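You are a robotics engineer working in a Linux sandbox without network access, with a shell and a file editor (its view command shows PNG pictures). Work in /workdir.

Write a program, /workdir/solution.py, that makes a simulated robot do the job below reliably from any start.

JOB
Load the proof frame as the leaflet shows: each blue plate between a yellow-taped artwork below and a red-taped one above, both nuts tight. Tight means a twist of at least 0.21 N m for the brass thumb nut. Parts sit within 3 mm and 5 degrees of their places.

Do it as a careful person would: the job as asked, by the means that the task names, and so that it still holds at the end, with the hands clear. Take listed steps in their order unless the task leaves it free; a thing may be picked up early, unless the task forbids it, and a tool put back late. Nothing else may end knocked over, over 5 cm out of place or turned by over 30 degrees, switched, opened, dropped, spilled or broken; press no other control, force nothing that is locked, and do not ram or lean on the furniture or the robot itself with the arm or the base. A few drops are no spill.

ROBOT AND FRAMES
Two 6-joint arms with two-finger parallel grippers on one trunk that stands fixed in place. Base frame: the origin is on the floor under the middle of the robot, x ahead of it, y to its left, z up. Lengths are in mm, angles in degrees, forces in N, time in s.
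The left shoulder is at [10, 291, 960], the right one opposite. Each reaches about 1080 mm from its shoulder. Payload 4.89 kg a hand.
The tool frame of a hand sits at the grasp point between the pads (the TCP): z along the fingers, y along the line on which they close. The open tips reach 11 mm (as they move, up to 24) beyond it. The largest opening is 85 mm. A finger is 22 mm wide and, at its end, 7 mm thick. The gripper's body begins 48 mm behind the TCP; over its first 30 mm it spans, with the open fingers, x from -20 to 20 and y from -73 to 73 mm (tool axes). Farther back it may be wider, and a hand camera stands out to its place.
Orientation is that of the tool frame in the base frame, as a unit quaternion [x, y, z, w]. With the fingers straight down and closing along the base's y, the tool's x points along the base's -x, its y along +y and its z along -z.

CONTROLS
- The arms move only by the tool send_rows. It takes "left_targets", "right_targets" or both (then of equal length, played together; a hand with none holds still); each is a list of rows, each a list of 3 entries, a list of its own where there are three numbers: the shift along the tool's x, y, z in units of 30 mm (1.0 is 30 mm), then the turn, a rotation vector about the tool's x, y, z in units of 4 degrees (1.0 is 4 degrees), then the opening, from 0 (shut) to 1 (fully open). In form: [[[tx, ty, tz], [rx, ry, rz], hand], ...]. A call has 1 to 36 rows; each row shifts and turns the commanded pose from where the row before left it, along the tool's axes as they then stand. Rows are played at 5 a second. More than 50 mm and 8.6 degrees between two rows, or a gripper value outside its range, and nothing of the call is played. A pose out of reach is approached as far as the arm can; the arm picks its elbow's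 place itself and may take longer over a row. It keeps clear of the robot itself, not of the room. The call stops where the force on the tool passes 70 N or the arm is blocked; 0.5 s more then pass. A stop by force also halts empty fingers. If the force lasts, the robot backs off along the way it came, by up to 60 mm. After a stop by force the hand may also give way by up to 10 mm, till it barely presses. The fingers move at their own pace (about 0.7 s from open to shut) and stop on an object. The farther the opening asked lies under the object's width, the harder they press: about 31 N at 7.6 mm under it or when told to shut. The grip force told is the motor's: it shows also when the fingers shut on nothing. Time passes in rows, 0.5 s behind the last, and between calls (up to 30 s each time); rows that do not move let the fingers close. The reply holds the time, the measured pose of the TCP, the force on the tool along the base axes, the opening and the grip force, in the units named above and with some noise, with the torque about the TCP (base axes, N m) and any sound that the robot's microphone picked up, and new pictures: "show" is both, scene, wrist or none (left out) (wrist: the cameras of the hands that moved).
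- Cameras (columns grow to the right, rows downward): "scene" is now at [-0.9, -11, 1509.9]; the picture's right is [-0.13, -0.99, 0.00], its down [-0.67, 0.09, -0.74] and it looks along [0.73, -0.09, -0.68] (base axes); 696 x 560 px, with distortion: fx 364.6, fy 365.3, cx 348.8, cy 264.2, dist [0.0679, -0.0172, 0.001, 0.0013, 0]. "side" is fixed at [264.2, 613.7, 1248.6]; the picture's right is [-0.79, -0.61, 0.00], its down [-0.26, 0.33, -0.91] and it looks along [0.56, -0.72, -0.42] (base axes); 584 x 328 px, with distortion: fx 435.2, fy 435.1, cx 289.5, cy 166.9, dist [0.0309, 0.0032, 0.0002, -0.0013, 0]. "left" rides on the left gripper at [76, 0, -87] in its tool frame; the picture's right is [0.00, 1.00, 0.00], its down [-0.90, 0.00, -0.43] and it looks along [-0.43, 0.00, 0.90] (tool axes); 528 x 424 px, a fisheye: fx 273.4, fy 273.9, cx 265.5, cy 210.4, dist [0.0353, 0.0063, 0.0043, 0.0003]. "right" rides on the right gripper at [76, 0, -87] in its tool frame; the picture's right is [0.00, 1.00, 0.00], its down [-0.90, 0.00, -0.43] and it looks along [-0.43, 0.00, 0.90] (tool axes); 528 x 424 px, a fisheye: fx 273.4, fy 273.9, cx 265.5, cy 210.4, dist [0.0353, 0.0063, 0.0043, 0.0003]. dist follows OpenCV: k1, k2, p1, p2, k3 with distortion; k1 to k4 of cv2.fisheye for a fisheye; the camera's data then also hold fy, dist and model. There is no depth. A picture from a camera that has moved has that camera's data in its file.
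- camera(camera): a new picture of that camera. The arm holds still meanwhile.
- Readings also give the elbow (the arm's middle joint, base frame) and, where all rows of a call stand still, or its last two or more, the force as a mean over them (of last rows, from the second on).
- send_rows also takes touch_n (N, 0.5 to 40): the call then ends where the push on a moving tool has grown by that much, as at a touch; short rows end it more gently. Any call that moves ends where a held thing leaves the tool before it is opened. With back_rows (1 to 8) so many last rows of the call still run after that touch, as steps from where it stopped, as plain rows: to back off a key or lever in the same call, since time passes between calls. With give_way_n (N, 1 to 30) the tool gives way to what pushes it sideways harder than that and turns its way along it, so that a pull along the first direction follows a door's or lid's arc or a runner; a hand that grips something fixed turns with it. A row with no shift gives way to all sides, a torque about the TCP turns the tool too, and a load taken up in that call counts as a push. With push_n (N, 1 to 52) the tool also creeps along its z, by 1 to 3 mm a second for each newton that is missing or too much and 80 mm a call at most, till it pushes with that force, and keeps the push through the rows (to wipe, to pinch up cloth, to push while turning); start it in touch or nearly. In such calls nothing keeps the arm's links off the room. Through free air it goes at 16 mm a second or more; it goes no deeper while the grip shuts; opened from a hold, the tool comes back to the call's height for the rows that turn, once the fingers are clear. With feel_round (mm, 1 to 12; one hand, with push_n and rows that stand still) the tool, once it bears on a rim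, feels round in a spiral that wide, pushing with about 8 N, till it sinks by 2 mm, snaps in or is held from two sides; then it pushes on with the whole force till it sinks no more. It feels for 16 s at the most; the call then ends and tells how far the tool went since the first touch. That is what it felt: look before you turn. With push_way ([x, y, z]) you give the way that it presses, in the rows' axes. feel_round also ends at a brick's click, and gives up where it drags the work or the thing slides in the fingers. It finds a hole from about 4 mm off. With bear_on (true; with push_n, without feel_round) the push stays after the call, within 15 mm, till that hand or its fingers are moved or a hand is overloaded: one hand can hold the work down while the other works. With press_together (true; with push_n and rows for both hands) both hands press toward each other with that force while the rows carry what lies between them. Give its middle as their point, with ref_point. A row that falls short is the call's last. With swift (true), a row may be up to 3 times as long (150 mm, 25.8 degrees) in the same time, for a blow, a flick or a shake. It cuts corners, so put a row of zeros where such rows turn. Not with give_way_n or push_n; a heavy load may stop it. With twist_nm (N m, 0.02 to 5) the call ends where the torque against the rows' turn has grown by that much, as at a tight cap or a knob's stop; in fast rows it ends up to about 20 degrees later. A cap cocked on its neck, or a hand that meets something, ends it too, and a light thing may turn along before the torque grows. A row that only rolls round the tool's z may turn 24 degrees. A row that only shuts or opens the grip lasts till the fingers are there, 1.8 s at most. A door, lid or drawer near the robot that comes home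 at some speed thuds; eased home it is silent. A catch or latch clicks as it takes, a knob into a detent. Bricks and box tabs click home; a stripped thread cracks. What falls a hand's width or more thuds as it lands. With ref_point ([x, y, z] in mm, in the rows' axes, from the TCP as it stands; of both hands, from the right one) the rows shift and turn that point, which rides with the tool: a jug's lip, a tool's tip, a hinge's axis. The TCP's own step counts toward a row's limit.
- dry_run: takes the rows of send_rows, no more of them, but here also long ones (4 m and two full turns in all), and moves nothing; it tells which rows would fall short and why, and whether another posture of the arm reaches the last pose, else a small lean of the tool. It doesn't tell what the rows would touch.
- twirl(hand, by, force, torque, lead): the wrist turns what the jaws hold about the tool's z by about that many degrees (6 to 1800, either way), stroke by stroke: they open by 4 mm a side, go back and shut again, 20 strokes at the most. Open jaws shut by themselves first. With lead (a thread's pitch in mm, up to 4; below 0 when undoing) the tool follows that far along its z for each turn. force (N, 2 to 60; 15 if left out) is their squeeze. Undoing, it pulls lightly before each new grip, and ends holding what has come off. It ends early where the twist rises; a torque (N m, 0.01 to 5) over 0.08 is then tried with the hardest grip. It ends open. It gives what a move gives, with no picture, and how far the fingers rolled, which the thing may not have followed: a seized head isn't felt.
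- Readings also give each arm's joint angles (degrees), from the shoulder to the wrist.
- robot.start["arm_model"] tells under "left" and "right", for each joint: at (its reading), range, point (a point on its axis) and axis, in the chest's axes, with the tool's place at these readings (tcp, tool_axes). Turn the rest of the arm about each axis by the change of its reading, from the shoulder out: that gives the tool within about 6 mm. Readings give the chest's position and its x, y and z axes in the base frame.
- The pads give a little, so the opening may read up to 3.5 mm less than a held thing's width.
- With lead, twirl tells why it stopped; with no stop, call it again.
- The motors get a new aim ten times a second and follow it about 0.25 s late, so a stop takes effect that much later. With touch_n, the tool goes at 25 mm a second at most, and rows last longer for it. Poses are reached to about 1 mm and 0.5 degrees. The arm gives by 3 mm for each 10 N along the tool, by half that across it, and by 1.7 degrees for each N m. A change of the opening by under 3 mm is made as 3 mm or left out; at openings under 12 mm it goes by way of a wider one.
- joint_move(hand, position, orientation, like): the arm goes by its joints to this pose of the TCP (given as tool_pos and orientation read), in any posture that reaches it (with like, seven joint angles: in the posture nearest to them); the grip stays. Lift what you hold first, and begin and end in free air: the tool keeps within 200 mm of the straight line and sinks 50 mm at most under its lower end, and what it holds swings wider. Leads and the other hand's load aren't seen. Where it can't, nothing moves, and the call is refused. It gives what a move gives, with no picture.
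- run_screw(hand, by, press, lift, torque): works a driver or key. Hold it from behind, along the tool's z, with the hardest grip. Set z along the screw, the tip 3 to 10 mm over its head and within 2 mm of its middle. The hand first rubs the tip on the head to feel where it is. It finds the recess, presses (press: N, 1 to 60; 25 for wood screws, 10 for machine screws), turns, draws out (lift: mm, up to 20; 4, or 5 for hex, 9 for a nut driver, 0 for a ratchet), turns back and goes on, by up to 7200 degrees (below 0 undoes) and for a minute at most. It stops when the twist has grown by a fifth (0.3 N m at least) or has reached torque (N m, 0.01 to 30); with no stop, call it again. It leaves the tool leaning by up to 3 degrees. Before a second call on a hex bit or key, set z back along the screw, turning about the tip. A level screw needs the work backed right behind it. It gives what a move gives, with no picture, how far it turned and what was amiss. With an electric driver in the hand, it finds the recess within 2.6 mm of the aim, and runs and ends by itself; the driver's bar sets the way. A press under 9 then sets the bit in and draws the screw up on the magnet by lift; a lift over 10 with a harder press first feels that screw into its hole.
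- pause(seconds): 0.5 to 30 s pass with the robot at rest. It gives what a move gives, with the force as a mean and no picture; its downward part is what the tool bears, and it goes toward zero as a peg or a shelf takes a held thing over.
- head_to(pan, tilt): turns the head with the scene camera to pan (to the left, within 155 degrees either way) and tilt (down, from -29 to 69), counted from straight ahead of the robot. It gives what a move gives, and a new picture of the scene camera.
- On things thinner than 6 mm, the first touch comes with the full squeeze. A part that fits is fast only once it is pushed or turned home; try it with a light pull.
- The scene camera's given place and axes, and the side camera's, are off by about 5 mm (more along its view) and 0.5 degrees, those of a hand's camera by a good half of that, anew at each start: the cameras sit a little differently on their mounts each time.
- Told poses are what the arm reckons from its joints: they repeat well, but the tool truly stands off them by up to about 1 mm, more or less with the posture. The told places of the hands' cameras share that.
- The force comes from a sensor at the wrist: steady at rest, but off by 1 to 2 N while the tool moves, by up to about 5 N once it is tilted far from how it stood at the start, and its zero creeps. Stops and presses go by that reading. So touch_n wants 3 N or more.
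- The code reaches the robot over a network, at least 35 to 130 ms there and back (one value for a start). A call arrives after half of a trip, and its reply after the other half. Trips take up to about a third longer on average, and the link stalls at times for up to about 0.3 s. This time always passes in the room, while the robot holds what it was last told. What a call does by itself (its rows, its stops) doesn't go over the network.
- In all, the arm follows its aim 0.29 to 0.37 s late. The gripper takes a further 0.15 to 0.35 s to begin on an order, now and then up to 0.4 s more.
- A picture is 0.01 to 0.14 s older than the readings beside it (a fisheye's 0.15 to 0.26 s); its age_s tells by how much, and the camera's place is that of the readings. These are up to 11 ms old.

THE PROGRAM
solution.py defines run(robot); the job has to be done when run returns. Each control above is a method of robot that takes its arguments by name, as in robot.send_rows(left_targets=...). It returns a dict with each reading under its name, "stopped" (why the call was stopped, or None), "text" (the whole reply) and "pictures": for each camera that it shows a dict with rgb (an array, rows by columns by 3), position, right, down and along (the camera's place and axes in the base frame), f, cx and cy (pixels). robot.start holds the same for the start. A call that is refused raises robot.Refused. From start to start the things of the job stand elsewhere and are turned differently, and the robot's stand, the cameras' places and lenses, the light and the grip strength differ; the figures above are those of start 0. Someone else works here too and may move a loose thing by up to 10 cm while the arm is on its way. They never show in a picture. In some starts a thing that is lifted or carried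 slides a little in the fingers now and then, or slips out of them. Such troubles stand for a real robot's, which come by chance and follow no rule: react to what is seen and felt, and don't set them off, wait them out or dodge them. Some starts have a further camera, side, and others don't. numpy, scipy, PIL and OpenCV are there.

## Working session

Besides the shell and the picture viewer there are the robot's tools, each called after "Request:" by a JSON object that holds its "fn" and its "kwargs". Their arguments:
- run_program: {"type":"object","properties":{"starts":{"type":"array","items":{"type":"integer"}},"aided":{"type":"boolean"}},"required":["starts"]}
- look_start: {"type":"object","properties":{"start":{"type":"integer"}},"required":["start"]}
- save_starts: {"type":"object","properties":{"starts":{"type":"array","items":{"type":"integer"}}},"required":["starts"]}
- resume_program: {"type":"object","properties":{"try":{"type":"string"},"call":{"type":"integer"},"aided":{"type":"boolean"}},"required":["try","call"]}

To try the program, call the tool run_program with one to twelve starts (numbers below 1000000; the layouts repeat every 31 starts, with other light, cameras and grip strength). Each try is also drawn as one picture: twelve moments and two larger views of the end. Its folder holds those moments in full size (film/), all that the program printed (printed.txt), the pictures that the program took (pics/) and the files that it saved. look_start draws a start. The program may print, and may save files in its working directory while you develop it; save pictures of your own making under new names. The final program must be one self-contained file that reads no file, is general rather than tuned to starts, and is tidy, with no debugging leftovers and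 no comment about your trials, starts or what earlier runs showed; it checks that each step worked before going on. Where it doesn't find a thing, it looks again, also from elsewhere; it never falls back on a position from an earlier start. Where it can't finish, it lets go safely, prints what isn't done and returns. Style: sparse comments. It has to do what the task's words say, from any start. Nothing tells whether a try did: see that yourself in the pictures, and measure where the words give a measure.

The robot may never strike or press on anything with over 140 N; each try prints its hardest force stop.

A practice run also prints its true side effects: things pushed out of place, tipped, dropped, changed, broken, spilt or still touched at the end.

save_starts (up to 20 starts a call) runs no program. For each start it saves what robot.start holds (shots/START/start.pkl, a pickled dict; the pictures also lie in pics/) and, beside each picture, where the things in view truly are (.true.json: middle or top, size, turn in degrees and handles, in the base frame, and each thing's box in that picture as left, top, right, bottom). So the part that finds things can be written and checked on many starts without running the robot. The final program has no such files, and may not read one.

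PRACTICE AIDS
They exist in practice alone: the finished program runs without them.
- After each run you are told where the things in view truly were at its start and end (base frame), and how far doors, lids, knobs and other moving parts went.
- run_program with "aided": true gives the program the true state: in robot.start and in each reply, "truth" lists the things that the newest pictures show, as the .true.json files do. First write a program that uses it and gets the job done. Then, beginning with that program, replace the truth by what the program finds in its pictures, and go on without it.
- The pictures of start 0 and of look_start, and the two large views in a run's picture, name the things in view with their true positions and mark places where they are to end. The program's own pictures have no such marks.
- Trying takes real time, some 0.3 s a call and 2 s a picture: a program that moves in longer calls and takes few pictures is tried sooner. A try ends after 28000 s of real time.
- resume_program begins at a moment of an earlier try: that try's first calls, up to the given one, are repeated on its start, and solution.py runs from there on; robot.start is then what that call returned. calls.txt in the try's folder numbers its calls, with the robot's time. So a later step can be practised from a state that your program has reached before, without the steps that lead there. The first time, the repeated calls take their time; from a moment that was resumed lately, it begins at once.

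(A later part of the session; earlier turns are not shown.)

```bash
cd /workdir && ls && wc -l src/* && cat src/a_geom.py src/b_view.py
```

```text
build.py
crop.py
dbg.py
ds.py
dv.py
ed.py
exp1.py
exp2.py
exp3.py
exp4.py
exp5.py
exp6.py
exp7.py
exp8.py
exp_common.py
fake.py
inject.py
lg.sh
lib.py
lib0.py
mont.py
old
pics
res.py
runs
rv.py
shots
solution.py
src
start0
strays.py
t2.py
t3.py
t_cal.py
t_find.py
t_plan.py
t_round.py
t_stray.py
tmp
truth.py
vt.py
   83 src/a_geom.py
  211 src/b_view.py
  174 src/c_parts.py
  167 src/c_round.py
  150 src/d_arm.py
  265 src/e_plan.py
  325 src/f_bench.py
  490 src/g_job.py
 1865 total
"""Loads the proof frame: meter, pins, artworks and plates, lid, thumb nuts."""
import collections
import contextlib
import copy
import functools
import heapq
import itertools
import math

import cv2
import numpy as np
from scipy import ndimage
from scipy.optimize import least_squares, nnls
from scipy.spatial.transform import Rotation

HANDS = ('left', 'right')
SIDE = {'left': 1, 'right': -1}
SHOULDER = {hand: np.array([60., 420. * SIDE[hand], 960.]) for hand in HANDS}
BENCH = 740.
UP = np.array([0., 0., 1.])
DOWN = np.diag([-1., 1., -1.])


# ---------------------------------------------------------------- geometry

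def turn(vector):
    return Rotation.from_rotvec(vector, degrees=True).as_matrix()


def turn_vector(R):
    return Rotation.from_matrix(R).as_rotvec(degrees=True)


def pose(p=(0, 0, 0), R=np.eye(3)):
    T = np.eye(4)
    T[:3, :3], T[:3, 3] = R, p
    return T


def flat(x, y, z, yaw=0.):
    return pose((x, y, z), turn([0, 0, yaw]))


def yaw_of(T):
    return np.degrees(np.arctan2(T[1, 0], T[0, 0]))


def tilt_of(T):
    return np.degrees(np.arccos(np.clip(T[2, 2], -1, 1)))


def wrap(angle):
    return (angle + 180) % 360 - 180


def apply(T, P):
    return np.asarray(P, float) @ T[:3, :3].T + T[:3, 3]


def inverse(T):
    return pose(-T[:3, :3].T @ T[:3, 3], T[:3, :3].T)


def nudge(T, step):
    """T shifted and turned along its own axes."""
    return T @ pose(step[:3], turn(step[3:6]))


def shifted(T, offset):
    return pose(T[:3, 3] + offset, T[:3, :3])


def raised(T, height):
    return shifted(T, height * UP)


def norm(v):
    return np.linalg.norm(v, axis=-1)


def apart(A, B):
    return norm(A[:2, 3] - B[:2, 3])


# ---------------------------------------------------------------- pictures

def tip_length(opening):
    """How far the fingertips reach beyond the TCP."""
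    return np.interp(opening, [0, 15, 29, 40, 56, 70, 85], [23.8, 24.2, 23.5, 22.5, 19.8, 16.2, 10.9])


def gripper_blocks(opening):
    """The gripper as blocks (the four corners of one end, then of the other) in the tool frame."""
    tip, w = tip_length(opening), opening / 2

    def block(*levels):
        return [(sx * x, y, z) for x, ys, z in levels for sx in (-1, 1) for y in ys]

    blocks = [block((15, (-38, 38), -56), (37, (-38, 38), -70)), block((37, (-38, 38), -70), (38, (-42, 42), -140))]
    for s in (-1, 1):
        blocks.append(block((11, (s * w, s * (w + 7)), tip), (11, (s * w, s * (w + 7)), tip - 18)))
        blocks.append(block((11, (s * w, s * (w + 7)), tip - 18), (14, (s * w, s * (w + 22)), tip - 40)))
        blocks.append(block((16, (s * (w + 1), s * (w + 24)), tip - 41), (20, (s * 10, s * (45 + w * .6)), -66)))
    return [np.array(b, float) for b in blocks]


class View:
    """A picture, the pose of its camera and the pixels that show the room."""

    def __init__(self, picture, tool=None, mount=None, opening=85):
        self.f = np.array([picture['f'], picture['fy']])
        self.centre = np.array([picture['cx'], picture['cy']])
        self.dist = np.array(picture['dist'], float)
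        self.fisheye = picture['model'] == 'fisheye'
        self.tool = tool
        self.T = camera_pose(picture) if tool is None else tool @ mount
        rgb = picture['rgb'].astype(np.float32)
        v, u = np.indices(rgb.shape[:2])
        self.mask = np.hypot(u - self.centre[0], v - self.centre[1]) < .575 * rgb.shape[1]
        self.mask[:3], self.mask[-3:], self.mask[:, :3], self.mask[:, -3:] = False, False, False, False
        if tool is not None:
            self.mask = self.without([apply(tool, block) for block in gripper_blocks(opening)], 4).mask
        self.rgb = rgb / self.white(rgb)

    def without(self, blocks, margin=2):
        """This view with blocks blanked out."""
        hidden = np.zeros(self.mask.shape, np.uint8)
        for corners in blocks:
            steps = np.linspace(0, 1, 2 + int(np.ptp(corners, axis=0).max() / 20))
            for pair in zip(steps, steps[1:]):
                piece = np.vstack([corners[:4] + s * (corners[4:] - corners[:4]) for s in pair])
                uv = self.project((piece[:, None] + piece[None]).reshape(-1, 3) / 2)
                cv2.fillConvexPoly(hidden, cv2.convexHull(uv.round().astype(np.int32)), 1)
        view = copy.copy(self)
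        view.mask = self.mask & (cv2.dilate(hidden, np.ones((2 * margin + 1,) * 2, np.uint8)) == 0)
        return view

    def white(self, rgb):
        """The colour of the pale surfaces, which make up most of a picture."""
        seen = rgb[self.mask][::7] + 1
        level = seen.mean(1)
        pale = (level > np.percentile(level, 45)) & (np.ptp(seen, axis=1) < .35 * level)
        return np.median(seen[pale] if pale.sum() > 50 else seen, axis=0)

    def pixels(self, c):
        d = self.dist
        if self.fisheye:
            r = np.hypot(c[..., 0], c[..., 1]) + 1e-9
            a = np.arctan2(r, c[..., 2])
            q = a * a
            xy = c[..., :2] * (a * (1 + q * (d[0] + q * (d[1] + q * (d[2] + q * d[3])))) / r)[..., None]
        else:
            x, y = np.moveaxis(np.clip(c[..., :2] / np.maximum(c[..., 2:], 1), -1.7, 1.7), -1, 0)
            q = x * x + y * y
            k = 1 + q * (d[0] + q * (d[1] + q * d[4]))
            xy = np.stack([x * k + 2 * d[2] * x * y + d[3] * (q + 2 * x * x),
                           y * k + 2 * d[3] * x * y + d[2] * (q + 2 * y * y)], -1)
        return xy * self.f + self.centre

    def project(self, P):
        return self.pixels(apply(inverse(self.T), P))

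    def cells(self, uv):
        return tuple(np.moveaxis(np.clip(uv[..., ::-1] + .5, 0, np.subtract(self.mask.shape, 1)).astype(int), -1, 0))

    def read(self, uv):
        """Colours at pixel positions (rows x columns x 2), and whether they show the room."""
        uv = np.ascontiguousarray(uv, np.float32)
        values = cv2.remap(self.rgb, uv, None, cv2.INTER_LINEAR)
        return values, cv2.remap(self.mask.view(np.uint8), uv, None, cv2.INTER_NEAREST) > 0

    def colours(self, P):
        values, seen = self.read(self.project(P)[None])
        return values[0], seen[0]


def camera_pose(picture):
    axes = np.array([picture['right'], picture['down'], picture['along']], float).T
    return pose(picture['position'], Rotation.from_matrix(axes).as_matrix())


# ---------------------------------------------------------------- fitting outlines

# An outline is an array with a row for each edge point: place (3), outward normal (3),
# colour weights that are higher inside than outside (3), height of the wall below (or, if negative, above) the edge.
BRIGHT = np.array([1., 1., 1.]) / 3
DARK = -BRIGHT


def line(a, b, tone, wall=0., step=3.):
    """An edge from a to b with the inside on its left."""
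    a, b = np.array(a, float), np.array(b, float)
    n = max(2, int(norm(b - a) / step))
    P = a + np.linspace(1.5, norm(b - a) - 1.5, n)[:, None] * (b - a) / norm(b - a)
    out = np.cross(b - a, UP) / norm(b - a)
    return np.hstack([P, np.tile(np.r_[out, tone, wall], (n, 1))])


def rectangle(x0, x1, y0, y1, z, tone, wall=0., step=3.):
    corners = [(x0, y0, z), (x1, y0, z), (x1, y1, z), (x0, y1, z)]
    return np.vstack([line(a, b, tone, wall, step) for a, b in zip(corners, corners[1:] + corners[:1])])


def circle(x, y, z, r, tone, wall=0., count=24, span=(0, 360)):
    a = np.radians(np.linspace(*span, count, endpoint=False))
    out = np.stack([np.cos(a), np.sin(a), 0 * a], 1)
    return np.hstack([[x, y, z] + r * out, out, np.tile(np.r_[tone, wall], (count, 1))])


def trace(view, T, outline):
    """The outline in the picture: pixels, directions along and out, and which edges stand clear of their walls."""
    P, out = outline[:, :3], outline[:, 3:6]
    uv = view.project(apply(T, P))
    along = view.project(apply(T, P + np.cross(UP, out) * .2)) - uv
    along /= norm(along)[:, None] + 1e-9
    normal = along[:, ::-1] * [1, -1]
    normal *= np.sign(((view.project(apply(T, P + out * .2)) - uv) * normal).sum(1))[:, None]
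    wall = ((view.project(apply(T, P - UP * outline[:, 9:10])) - uv) * normal).sum(1)
    return uv, along, normal, (wall < .4) | ((wall > 3.5) & (outline[:, 6:9].sum(1) > .5))


def find_edges(view, T, outline, reach, least=.025):
    """Where the outline's edges are in the picture: rows used, pixels, normals, and how many were in view."""
    uv, along, normal, clear = trace(view, T, outline)
    offsets = np.arange(-reach - 1.5, reach + 1.6, .5)
    grid = uv[:, None] + offsets[:, None] * normal[:, None]
    strips = [view.read(grid + k * along[:, None]) for k in (-1, 0, 1)]
    profile = sum((values * outline[:, None, 6:9]).sum(2) for values, _ in strips) / 3
    middle = len(offsets) // 2
    seen = clear & strips[1][1][:, middle - 3:middle + 4].all(1)
    slope = -ndimage.gaussian_filter1d(profile, 1.3, axis=1, order=1, mode='nearest') * 2
    slope[~ndimage.binary_erosion(strips[1][1], np.ones((1, 5)), border_value=1)] = 0
    peaks = (slope[:, 1:-1] >= slope[:, :-2]) & (slope[:, 1:-1] > slope[:, 2:])
    merit = np.where(peaks, slope[:, 1:-1], 0) * np.exp(-(offsets[1:-1] / (reach + 1)) ** 2)
    best = merit.argmax(1) + 1
    rows = np.arange(len(outline))
    a, b, c = (slope[rows, best + k] for k in (-1, 0, 1))
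    shift = offsets[best] + .25 * (a - c) / np.minimum(a - 2 * b + c, -1e-9)
    used = seen & (merit.max(1) > 0) & (b > least)
    return used, (uv + shift[:, None] * normal)[used], normal[used], seen.sum()


def fit(views, T, outline, free=(0, 1, 5), reaches=(8, 4, 2), slack=(30, 30, 30, 15, 15, 15), least=.35):
    """Moves T along its free axes until the outline lies on the pictures' edges.

    Returns the pose and the share of the edge points in view that agree with it."""
    free, start = list(free), T
    slack = np.array(slack, float)[free]

    def moved(x):
        step = np.zeros(6)
        step[free] = x
        return nudge(start, step)

    x, share = np.zeros(len(free)), 0.
    for reach in reaches:
        found = [(v, *find_edges(v, moved(x), outline, reach)) for v in views]

        def misfit(x):
            T = moved(x)
            return np.concatenate([((v.project(apply(T, outline[used, :3])) - uv) * normal).sum(1)
                                   for v, used, uv, normal, _ in found] + [x / slack])

        result = least_squares(misfit, x, loss='cauchy', f_scale=reach / 5, max_nfev=15)
        x = result.x
        in_view = sum(f[4] for f in found)
        share = (np.abs(result.fun[:-len(x)]) < .8).sum() / max(in_view, least * len(outline))
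    return moved(x), share


def calibrate(views, mount, T, outline):
    """Fits the camera's mount on the hand together with the pose of a level thing seen from several sides."""
    slack = np.array([4, 4, 3, .4, .4, .4, 30, 30, 2, 15])

    def moved(x):
        for v in views:
            v.T = v.tool @ nudge(mount, x)
        return nudge(T, [*x[6:9], 0, 0, x[9]])

    x = np.zeros(10)
    found = [(v, *find_edges(v, fit([v], T, outline, reaches=(16, 8, 4))[0], outline, 3)) for v in views]
    for reach in (20, 6, 3, 2):
        if reach < 20:
            found = [(v, *find_edges(v, moved(x), outline, reach)) for v in views]

        def misfit(x):
            thing = moved(x)
            return np.concatenate([((v.project(apply(thing, outline[used, :3])) - uv) * normal).sum(1)
                                   for v, used, uv, normal, _ in found] + [x / slack])

        result = least_squares(misfit, x, loss='cauchy', f_scale=reach / 5, max_nfev=15)
        x = result.x
    return nudge(mount, x), moved(x), (np.abs(result.fun) < .8).sum() / max(sum(f[4] for f in found), 200)
```

```bash
cd /workdir && cat src/c_parts.py src/c_round.py
```

```text
# ---------------------------------------------------------------- the parts

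# A part's frame lies under its middle: x along its length, y toward its register holes.
PEDESTALS = (-95., 95.)
PIN_HOLES = (-156., -34., 34., 156.)
STUDS = (-182., 182.)
SOCKETS = (-67.5, -22.5, 22.5, 67.5)
HOLE_Y, FLOOR, DECK, STUD_TOP, RAIL_TOP = 16., 12.5, 29., 61., 14.
LAYERS = ('yellow', 'blue', 'red')
SIZE = {'yellow': (140, 56, 3), 'blue': (140, 56, 1), 'red': (140, 56, 3), 'lid': (394, 56, 8),
        'pin': (8, 8, 34), 'meter': (31.5, 31.5, 21), 'nut': (28.5, 28.5, 15)}
ROUND = ('pin', 'meter', 'nut')
NAME = {'yellow': 'yellow-taped artwork', 'blue': 'blue plate', 'red': 'red-taped artwork', 'lid': 'lid',
        'pin': 'register pin', 'meter': 'light meter', 'nut': 'thumb nut'}

WARM = np.array([.55, 0, -.55])
DECKS = [np.vstack([rectangle(x - 70.1, x + 70.1, -24.1, 24.1, DECK, BRIGHT, 16)]
                   + [circle(x + side, HOLE_Y, DECK, 3.9, DARK, -18) for side in (-61, 61)]) for x in PEDESTALS]
RIM = np.vstack([rectangle(-204.9, 204.9, -47.9, 47.9, 11.9, DARK, 12, 5),
                 rectangle(-203.9, 203.9, -47.4, 47.4, 1.9, DARK, -10, 5),
                 rectangle(-55.2, 55.2, -46.1, -31.8, 13.3, BRIGHT, step=2)])
ARTWORK = np.vstack([rectangle(x - 9.1, x + 9.1, -28.3, 9.1, 2.7, WARM) for x in (-61.1, 61.1)]
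                    + [circle(x, 0, 3, r, tone, span=(-135, 145))
                       for x in (-25.5, 25.5) for r, tone in ((21.9, DARK), (16.2, BRIGHT))])
OUTLINE = {
    'base': np.vstack(DECKS + [RIM]),
    'yellow': ARTWORK,
    'red': ARTWORK,
    'blue': np.vstack([rectangle(-70, 70, -28, 28, .8, -WARM)]
                      + [circle(x, HOLE_Y, .8, 4.25, WARM, count=20) for x in (-61, 61)]),
    'lid': np.vstack([rectangle(-196.8, 196.8, -28.1, 28.1, z, DARK, wall, 4) for z, wall in ((8, 8), (.3, -8))]
                     + [circle(x, 0, 8, 4.5, DARK, count=12) for x in STUDS]),
    'nut': np.vstack([circle(0, 0, 15, 14.05, WARM, 10, 36), circle(0, 0, 5.2, 14.05, WARM, -10, 36),
                      circle(0, 0, 15, 4.1, DARK, count=12)]),
    'meter': np.vstack([circle(0, 0, 20.2, 15.75, WARM, 20, 36), circle(0, 0, 1, 15.75, WARM, -20, 36),
                        circle(0, 0, 21.2, 10.8, -WARM), circle(0, 0, 21.2, 5.1, BRIGHT, count=16)]),
    'holder': np.vstack([rectangle(-79.8, 79.8, -12.45, 12.45, 12.1, BRIGHT, 12)]
                        + [circle(x, 0, 12.1, 4.6, DARK, -22) for x in SOCKETS]),
    'rack': np.vstack([rectangle(-140, 140, y - 5.1, y + 5.1, z, DARK, wall, 4)
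                       for y in (-40, 40) for z, wall in ((RAIL_TOP, 14), (.3, -14))]
                      + [line((x, -y, z), (x, y, z), DARK, wall, 2)
                         for x, y in ((132, -30), (138, 30)) for z, wall in ((6, 6), (.3, -6))]),
}

# Solid shapes, as boxes (x0, x1, y0, y1, z0, z1).
SOLID = {kind: [(-l / 2, l / 2, -w / 2, w / 2, 0, h)] for kind, (l, w, h) in SIZE.items()}
SOLID['base'] = ([(-205, 205, -48, 48, 0, 13), (-20, 20, -20, 20, 0, 21)]
                 + [(x - 70, x + 70, -24, 24, 0, DECK) for x in PEDESTALS]
                 + [(x - 12, x + 12, -20, 20, 0, 35) for x in STUDS] + [(x - 4, x + 4, -4, 4, 0, STUD_TOP) for x in STUDS])
SOLID['rack'] = [(-140, 140, y - 5, y + 5, 0, RAIL_TOP) for y in (-40, 40)] + [(131, 139, -35, 35, 0, 6)]
SOLID['stand'] = [(x - 5, x + 5, -42, 42, 0, RAIL_TOP) for x in (-130, 130)] + [(-125, 125, -5, 5, 0, 6)]
SOLID['holder'] = [(-80, 80, -12.5, 12.5, 0, 12)]
SOLID['leaflet'] = [(-215, 215, 0, 330, -40, 0)]
LEAFLET_BEHIND_STAND = pose((0, 48, 0), turn([54, 0, 0]))


class Thing:
    def __init__(self, kind, T):
        self.kind, self.T = kind, T

    def blocks(self):
        return [apply(self.T, list(itertools.product(box[:2], box[2:4], box[4:]))) for box in SOLID[self.kind]]


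def hide(view, things, margin=2):
    return view.without([block for thing in things for block in thing.blocks()], margin)


# ---------------------------------------------------------------- finding parts

def search(view, outline, level, centre, extent, count=4, yaws=(0, 360), cell=2.):
    """The level poses around centre at which the outline matches best."""
    size = norm(outline[:, :2]).max()
    points = outline[::max(1, len(outline) // 150)]
    pad = int(size / cell) + 2
    nx, ny = (int(e / cell) for e in np.broadcast_to(extent, 2))
    X, Y = np.meshgrid(centre[0] + cell * np.arange(-nx - pad, nx + pad + 1),
                       centre[1] + cell * np.arange(-ny - pad, ny + pad + 1))

    @functools.cache
    def plane(height):
        colour, seen = view.read(view.project(np.stack([X, Y, 0 * X + level + height], -1)))
        return colour, cv2.erode(seen.view(np.uint8), np.ones((3, 3))).astype(np.float32)

    @functools.cache
    def edges(height, tone, direction):
        colour, seen = plane(height)
        smooth = cv2.GaussianBlur(colour @ np.float32(tone), (0, 0), .8)
        gx, gy = (cv2.Sobel(smooth, -1, *d) / -8 for d in ((1, 0), (0, 1)))
        a = np.float32(direction * np.pi / 8)
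        match = (np.maximum(gx * np.cos(a) + gy * np.sin(a), 0) / (np.hypot(gx, gy) + .03)) ** 2 * seen
        return cv2.blur(cv2.dilate(match, np.ones((3, 3))), (2, 2)) + match - .4 * seen

    best = np.full((2 * ny + 1, 2 * nx + 1), -1e3, np.float32)
    best_yaw = best.copy()
    for yaw in np.arange(*yaws, np.degrees(2 * cell / size)):
        R = turn([0, 0, yaw])
        score = np.zeros_like(best)
        for point, (i, j, _) in zip(points, (points[:, :3] @ R.T / cell).round().astype(int) + pad):
            direction = round((math.degrees(math.atan2(point[4], point[3])) + yaw) / 22.5) % 16
            response = edges(6 * round(point[2] / 6), tuple(point[6:9]), direction)
            score += response[j:j + 2 * ny + 1, i:i + 2 * nx + 1]
        best_yaw[score > best] = yaw
        best = np.maximum(best, score)
    found = []
    for _ in range(count):
        j, i = np.unravel_index(best.argmax(), best.shape)
        if best[j, i] < -.1 * len(points):
            break
        found.append(flat(centre[0] + cell * (i - nx), centre[1] + cell * (j - ny), level, best_yaw[j, i]))
        cv2.circle(best, (int(i), int(j)), int(min(size, 25) / cell), -1e3, -1)
    return found


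def colour_fits(view, kind, T):
    """Tells yellow tape from red, and brass from orange."""
    if kind in ('yellow', 'red'):
        spots = [(x, y, 2.7) for x in (-67, -55, 55, 67) for y in (-24, -10, 5)]
    elif kind in ('nut', 'meter'):
        spots = circle(0, 0, SIZE[kind][2], 13 if kind == 'meter' else 9, DARK)[:, :3]
    else:
        return True
    colours, seen = view.colours(apply(T, spots))
    if not seen.any():
        return False
    r, g, b = np.median(colours[seen], axis=0)
    return r - b > .08 and (g - b > .55 * (r - b)) == (kind in ('yellow', 'nut'))


def share_in_view(view, kind, T):
    return view.colours(apply(T, OUTLINE[kind][:, :3]))[1].mean()


def refit(views, kind, T, reaches=(8, 4, 2)):
    """The pose of a part that is near T, and how well it fits (0 to 1)."""
    free = range(6) if kind in LAYERS else (0, 1) if kind in ROUND else (0, 1, 5)
    T, share = fit(views, T, OUTLINE[kind], free, reaches)
    return T, share * colour_fits(views[-1], kind, T)


def find(view, kind, levels, centre, extent, count=3, least=.6, cell=2.):
    """The parts of a kind that the picture shows around centre at about one of the levels, best first."""
    yaws = (0, 1) if kind in ROUND else (0, 180) if kind in ('lid', 'holder', 'base', 'blue') else (0, 360)
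    starts = [T for level in np.atleast_1d(levels) for T in search(view, OUTLINE[kind], level, centre, extent, count, yaws, cell)]
    if kind in ('base', 'blue'):
        starts += [T @ flat(0, 0, 0, 180) for T in starts]
    found = []
    for T, share in sorted((refit([view], kind, T, (5, 3, 2)) for T in starts), key=lambda f: -f[1]):
        if share > least and all(apart(T, other) > 12 for other, _ in found):
            found.append((T, share))
    return found


def find_rack(view, level, centre, yaw):
    outline = OUTLINE['rack']
    clear = trace(view, flat(*centre[:2], level, yaw), outline)[3]
    fits = [fit([view], T @ pose((0, y, 0)), outline, reaches=(3, 2), least=.45)
            for T in search(view, outline[clear], level, centre, (90, 90), 3, (yaw - 6, yaw + 7), 1.5)
            for y in (-9, -4, 0, 4, 9)]
    return max(fits, key=lambda f: f[1], default=(None, 0))


def facing_its_holes(views, T):
    """The lid's pose, turned so that y points to its pin holes, where the glass's green tint is missing."""
    def redness(y):
        spots = [(x + dx, y + dy, 4) for x in PIN_HOLES[1:3] for dx in (-2, 0, 2) for dy in (-2, 0, 2)]
        total = 0.
        for view in views:
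            (hole, seen), (glass, also) = (view.colours(apply(T, np.add(spots, (dx, 0, 0)))) for dx in (0, 14))
            total += ((hole - glass)[seen & also] @ [1, -1, 0]).sum()
        return total

    return T if redness(HOLE_Y) >= redness(-HOLE_Y) else T @ flat(0, 0, 0, 180)


# ---------------------------------------------------------------- round parts in any attitude

# A contour is drawn about the part's axis, with the camera toward y, and has the brighter or warmer side on its left.
# Each row holds a corner (3), the weight of the stroke that ends there, and the range of the cosine between
# the axis and the way to the camera in which that stroke shows.

def stroke(corners, weight=1., shows=(-1, 1), step=6.):
    corners = np.array(corners, float)
    legs = [np.linspace(a, b, 2 + int(norm(b - a) / step))[1:] for a, b in zip(corners, corners[1:])]
    points = np.vstack([corners[0]] + legs)
    rows = np.hstack([points, np.tile([weight, *shows], (len(points), 1))])
    rows[0, 3] = 0
    return rows


def either_way(corners, weight=1.):
    """Steel may be darker or brighter than what is behind it."""
    return np.vstack([stroke(corners, weight), stroke(corners[::-1], weight)])


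def arc(r, z, start, end):
    angles = np.radians(np.linspace(start, end, 3 + int(r * abs(end - start) / 300)))
    return [(r * np.cos(a), r * np.sin(a), z) for a in angles]


def drum(r, z0, z1):
    return stroke(arc(r, z0, 0, 180) + arc(r, z1, 180, 360) + [(r, 0, z0)])


CONTOUR = {
    'pin': np.vstack([either_way(arc(3.8, .3, 0, 180), 2),
                      either_way([(-3.8, 0, 29)] + arc(1.7, 34, 180, 360) + [(3.8, 0, 29)], 2)]
                     + [either_way([(x, 0, z0), (x, 0, z1)], weight)
                        for x in (-3.8, 3.8) for z0, z1, weight in ((-9, -3.1, -1), (0, 29, 1), (34, 39.9, -1))]
                     + [stroke([(x, 0, 15 + 10 * x), (x, 0, 15 - 10 * x)], shows=(-.6, .6)) for x in (-1.3, 1.3)]),
    'nut': np.vstack([drum(14.1, 5.2, 15),
                      stroke([(6.2, 0, 4)] + arc(6.2, 0, 0, 180) + [(-6.2, 0, 4)], shows=(-.45, .45)),
                      stroke(arc(4.1, 15, 360, 0), 2, (.4, 1)), stroke(arc(4.1, 0, 360, 0), 2, (-1, -.4))]),
    'meter': np.vstack([drum(15.75, .5, 20.2), stroke(arc(10.8, 21.2, 360, 0), shows=(.3, 1))]),
}


def middle_of(thing):
    return apply(thing.T, (0, 0, SIZE[thing.kind][2] / 2))


def round_pose(kind, middle, axis):
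    """The pose of a round part, with y level. It is set straight if it nearly stands or lies."""
    heading, tilt = np.degrees([np.arctan2(axis[1], axis[0]), np.arccos(np.clip(axis[2], -1, 1))])
    if abs(wrap(4 * tilt)) < 4 * 6:
        tilt = 90 * round(tilt / 90)
    return pose(middle, turn([0, 0, heading]) @ turn([0, tilt, 0])) @ pose((0, 0, -SIZE[kind][2] / 2))


def edge_maps(view, kind):
    """For each of 16 directions, how well an edge of the part runs through each pixel."""
    image = cv2.GaussianBlur(view.rgb @ np.float32(BRIGHT if kind == 'pin' else WARM), (0, 0), .7)
    gx, gy = (cv2.Sobel(image, -1, *d) / 8 for d in ((1, 0), (0, 1)))
    size = np.hypot(gx, gy) + 1e-9
    v, u = np.indices(size.shape, np.float32)
    beside = [cv2.remap(size, u + s * gx / size, v + s * gy / size, cv2.INTER_LINEAR) for s in (-1, 1)]
    strength = (size >= np.maximum(*beside)) * size ** 2 / (size ** 2 + .012 ** 2)
    facing = [np.maximum(gx * math.sin(a) - gy * math.cos(a), 0) / size for a in np.arange(16) * np.pi / 8]
    return np.array([(2.5 * cv2.GaussianBlur(strength * f ** 8, (0, 0), 1) - .15) * view.mask for f in facing])


def agreement(view, maps, kind, guesses):
    """For each guess (the part's middle and axis): the length of contour that is on edges, and the whole length."""
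    rows = CONTOUR[kind]
    middles, axes = np.moveaxis(np.float32((guesses - [view.T[:3, 3], (0, 0, 0)]) @ view.T[:3, :3]), 1, 0)
    distance = norm(middles)[:, None]
    cosine = -(middles * axes).sum(1, keepdims=True) / distance
    sign = np.sign(cosine)
    y = -(middles / distance + cosine * axes) * sign + np.float32(1e-4)
    y /= norm(y)[:, None]
    corners = np.float32(rows[:, :3] - (0, 0, SIZE[kind][2] / 2))
    uv = view.pixels(middles[:, None] + corners @ np.stack([np.cross(y, axes), y, axes], 1))
    steps = np.diff(uv, axis=1) * sign[..., None]
    direction = np.rint(np.arctan2(steps[..., 1], steps[..., 0]) * (8 / np.pi)).astype(int) % 16
    weight = norm(steps) * distance / view.f[0] * rows[1:, 3] * ((cosine >= rows[1:, 4]) & (cosine <= rows[1:, 5]))
    match = maps[(direction, *view.cells((uv[:, 1:] + uv[:, :-1]) / 2))]
    return (weight * match).sum(1), np.maximum(weight, 0).sum(1)


def distinct(guesses, scores, count, gap):
    """The best guesses that differ from each other."""
    chosen, scores = [], scores.copy()
    while len(chosen) < count and np.isfinite(scores).any():
        chosen.append(guesses[scores.argmax()])
        scores[norm(guesses[:, 0] - chosen[-1][0]) + 10 * norm(guesses[:, 1] - chosen[-1][1]) < gap] = -np.inf
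    return np.array(chosen)


def locate(views, kind, guesses):
    """Improves the best of many guesses at a round part. Returns its pose and how well that fits."""
    sights = [(view, edge_maps(view, kind)) for view in views]

    def match(guesses):
        parts = np.array_split(guesses, 1 + len(guesses) // 5000)
        return sum(np.hstack([agreement(*sight, kind, part) for part in parts]) for sight in sights)

    guesses = distinct(guesses, match(guesses)[0], 20, 8)
    guesses = np.vstack([guesses, guesses[np.abs(guesses[:, 1, 2]) < .9] * [[1], [-1]]])
    random = np.random.default_rng(0)
    for spread in np.geomspace(2.5, .25, 12):
        steps = random.normal(size=(len(guesses), 150, 2, 3)) * [[spread], [spread / 18]]
        if kind == 'pin':
            # A pin's faint edges tell too little of its height, so it stays on what it rests on.
            steps[:, :, 0, 2], steps[:, :, 1] = 0, steps[:, :, 1, :1] * np.cross(UP, guesses[:, None, 1])
        steps[:, 0] = 0
        trials = guesses[:, None] + steps
        trials[:, :, 1] /= norm(trials[:, :, 1])[..., None]
        best = match(trials.reshape(-1, 2, 3))[0].reshape(len(guesses), -1).argmax(1)
        guesses = trials[np.arange(len(guesses)), best]
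    scores, lengths = match(guesses)
    best = scores.argmax()
    return round_pose(kind, *guesses[best]), scores[best] / lengths[best]


def tint(view, kind):
    """How much each pixel looks like brass, or like the orange meter."""
    r, g, b = np.moveaxis(cv2.GaussianBlur(view.rgb, (0, 0), 1), -1, 0)
    likeness = np.clip((r - b - .06) / .12, 0, 1) * ((g - b > .55 * (r - b)) == (kind == 'nut')) * view.mask
    return cv2.GaussianBlur(cv2.morphologyEx(likeness, cv2.MORPH_CLOSE, np.ones((21, 21))), (0, 0), 3)


def changes(before, after, level):
    """How much each pixel differs between two pictures from the same place, leaving out warm-coloured things."""
    bench = np.c_[after.T[:2, 3] + np.mgrid[0:201:50, -150:151:50].reshape(2, -1).T, np.full(35, level)]
    warp = cv2.findHomography(before.project(bench), after.project(bench))[0]
    pair = cv2.warpPerspective(before.rgb, warp, before.mask.shape[::-1], borderMode=cv2.BORDER_REPLICATE), after.rgb
    old, new = (np.log(cv2.GaussianBlur(rgb, (0, 0), .7) + .15) for rgb in pair)
    new -= cv2.medianBlur(np.clip((new - old) * 200 + 128, 0, 255).astype(np.uint8), 31) / np.float32(200) - .64
    cross = cv2.getStructuringElement(cv2.MORPH_CROSS, (3, 3))
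    excess = np.maximum(new - cv2.dilate(old, cross), cv2.erode(old, cross) - new).mean(2)
    warm = ndimage.binary_dilation(np.maximum(*(rgb @ WARM for rgb in pair)) > .1, iterations=7)
    return np.clip(excess / .15, 0, 1) * ~warm


def likeliest(sights, kind, guesses):
    """The guesses that best fill a patch in the images of several views."""
    _, width, height = SIZE[kind]
    inside = [(s * height, t * width) for s in np.linspace(-.42, .42, 7) for t in (-.3, 0, .3)]
    around = ([(s * height, t * (width / 2 + 7)) for s in (-.4, 0, .4) for t in (-1, 1)]
              + [(s * (height / 2 + 8), t * width) for s in (-1, 1) for t in (-.3, .3)])

    def mean(spots):
        total, count = 0, 0
        for view, image in sights:
            side = np.cross(guesses[:, 1], guesses[:, 0] - view.T[:3, 3]) + 1e-9
            axes = np.stack([guesses[:, 1], side / norm(side)[:, None]], 1)
            cells = view.cells(view.project(guesses[:, :1] + np.array(spots) @ axes))
            total, count = total + (image * view.mask)[cells].mean(1), count + view.mask[cells].mean(1)
        return total / np.maximum(count, 2)

    guesses = guesses[np.argsort(-mean([(0, 0)]))[:30000]]
    scores = mean(inside) - mean(around) + .05 * guesses[:, 1, 2].round()
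    return distinct(guesses, np.where(scores > .15, scores, -np.inf), 6, 35)


def is_filled(view, T):
    """Whether a pin stands in the dark hole whose mouth is at T."""
    hole, _ = view.colours(apply(T, np.vstack([circle(0, 0, 0, r, DARK, count=n)[:, :3] for r, n in ((1.2, 6), (2.8, 12))])))
    rim, _ = view.colours(apply(T, circle(0, 0, 0, 6.8, DARK)[:, :3]))
    return np.median(hole) > .45 * np.percentile(rim, 75)
```

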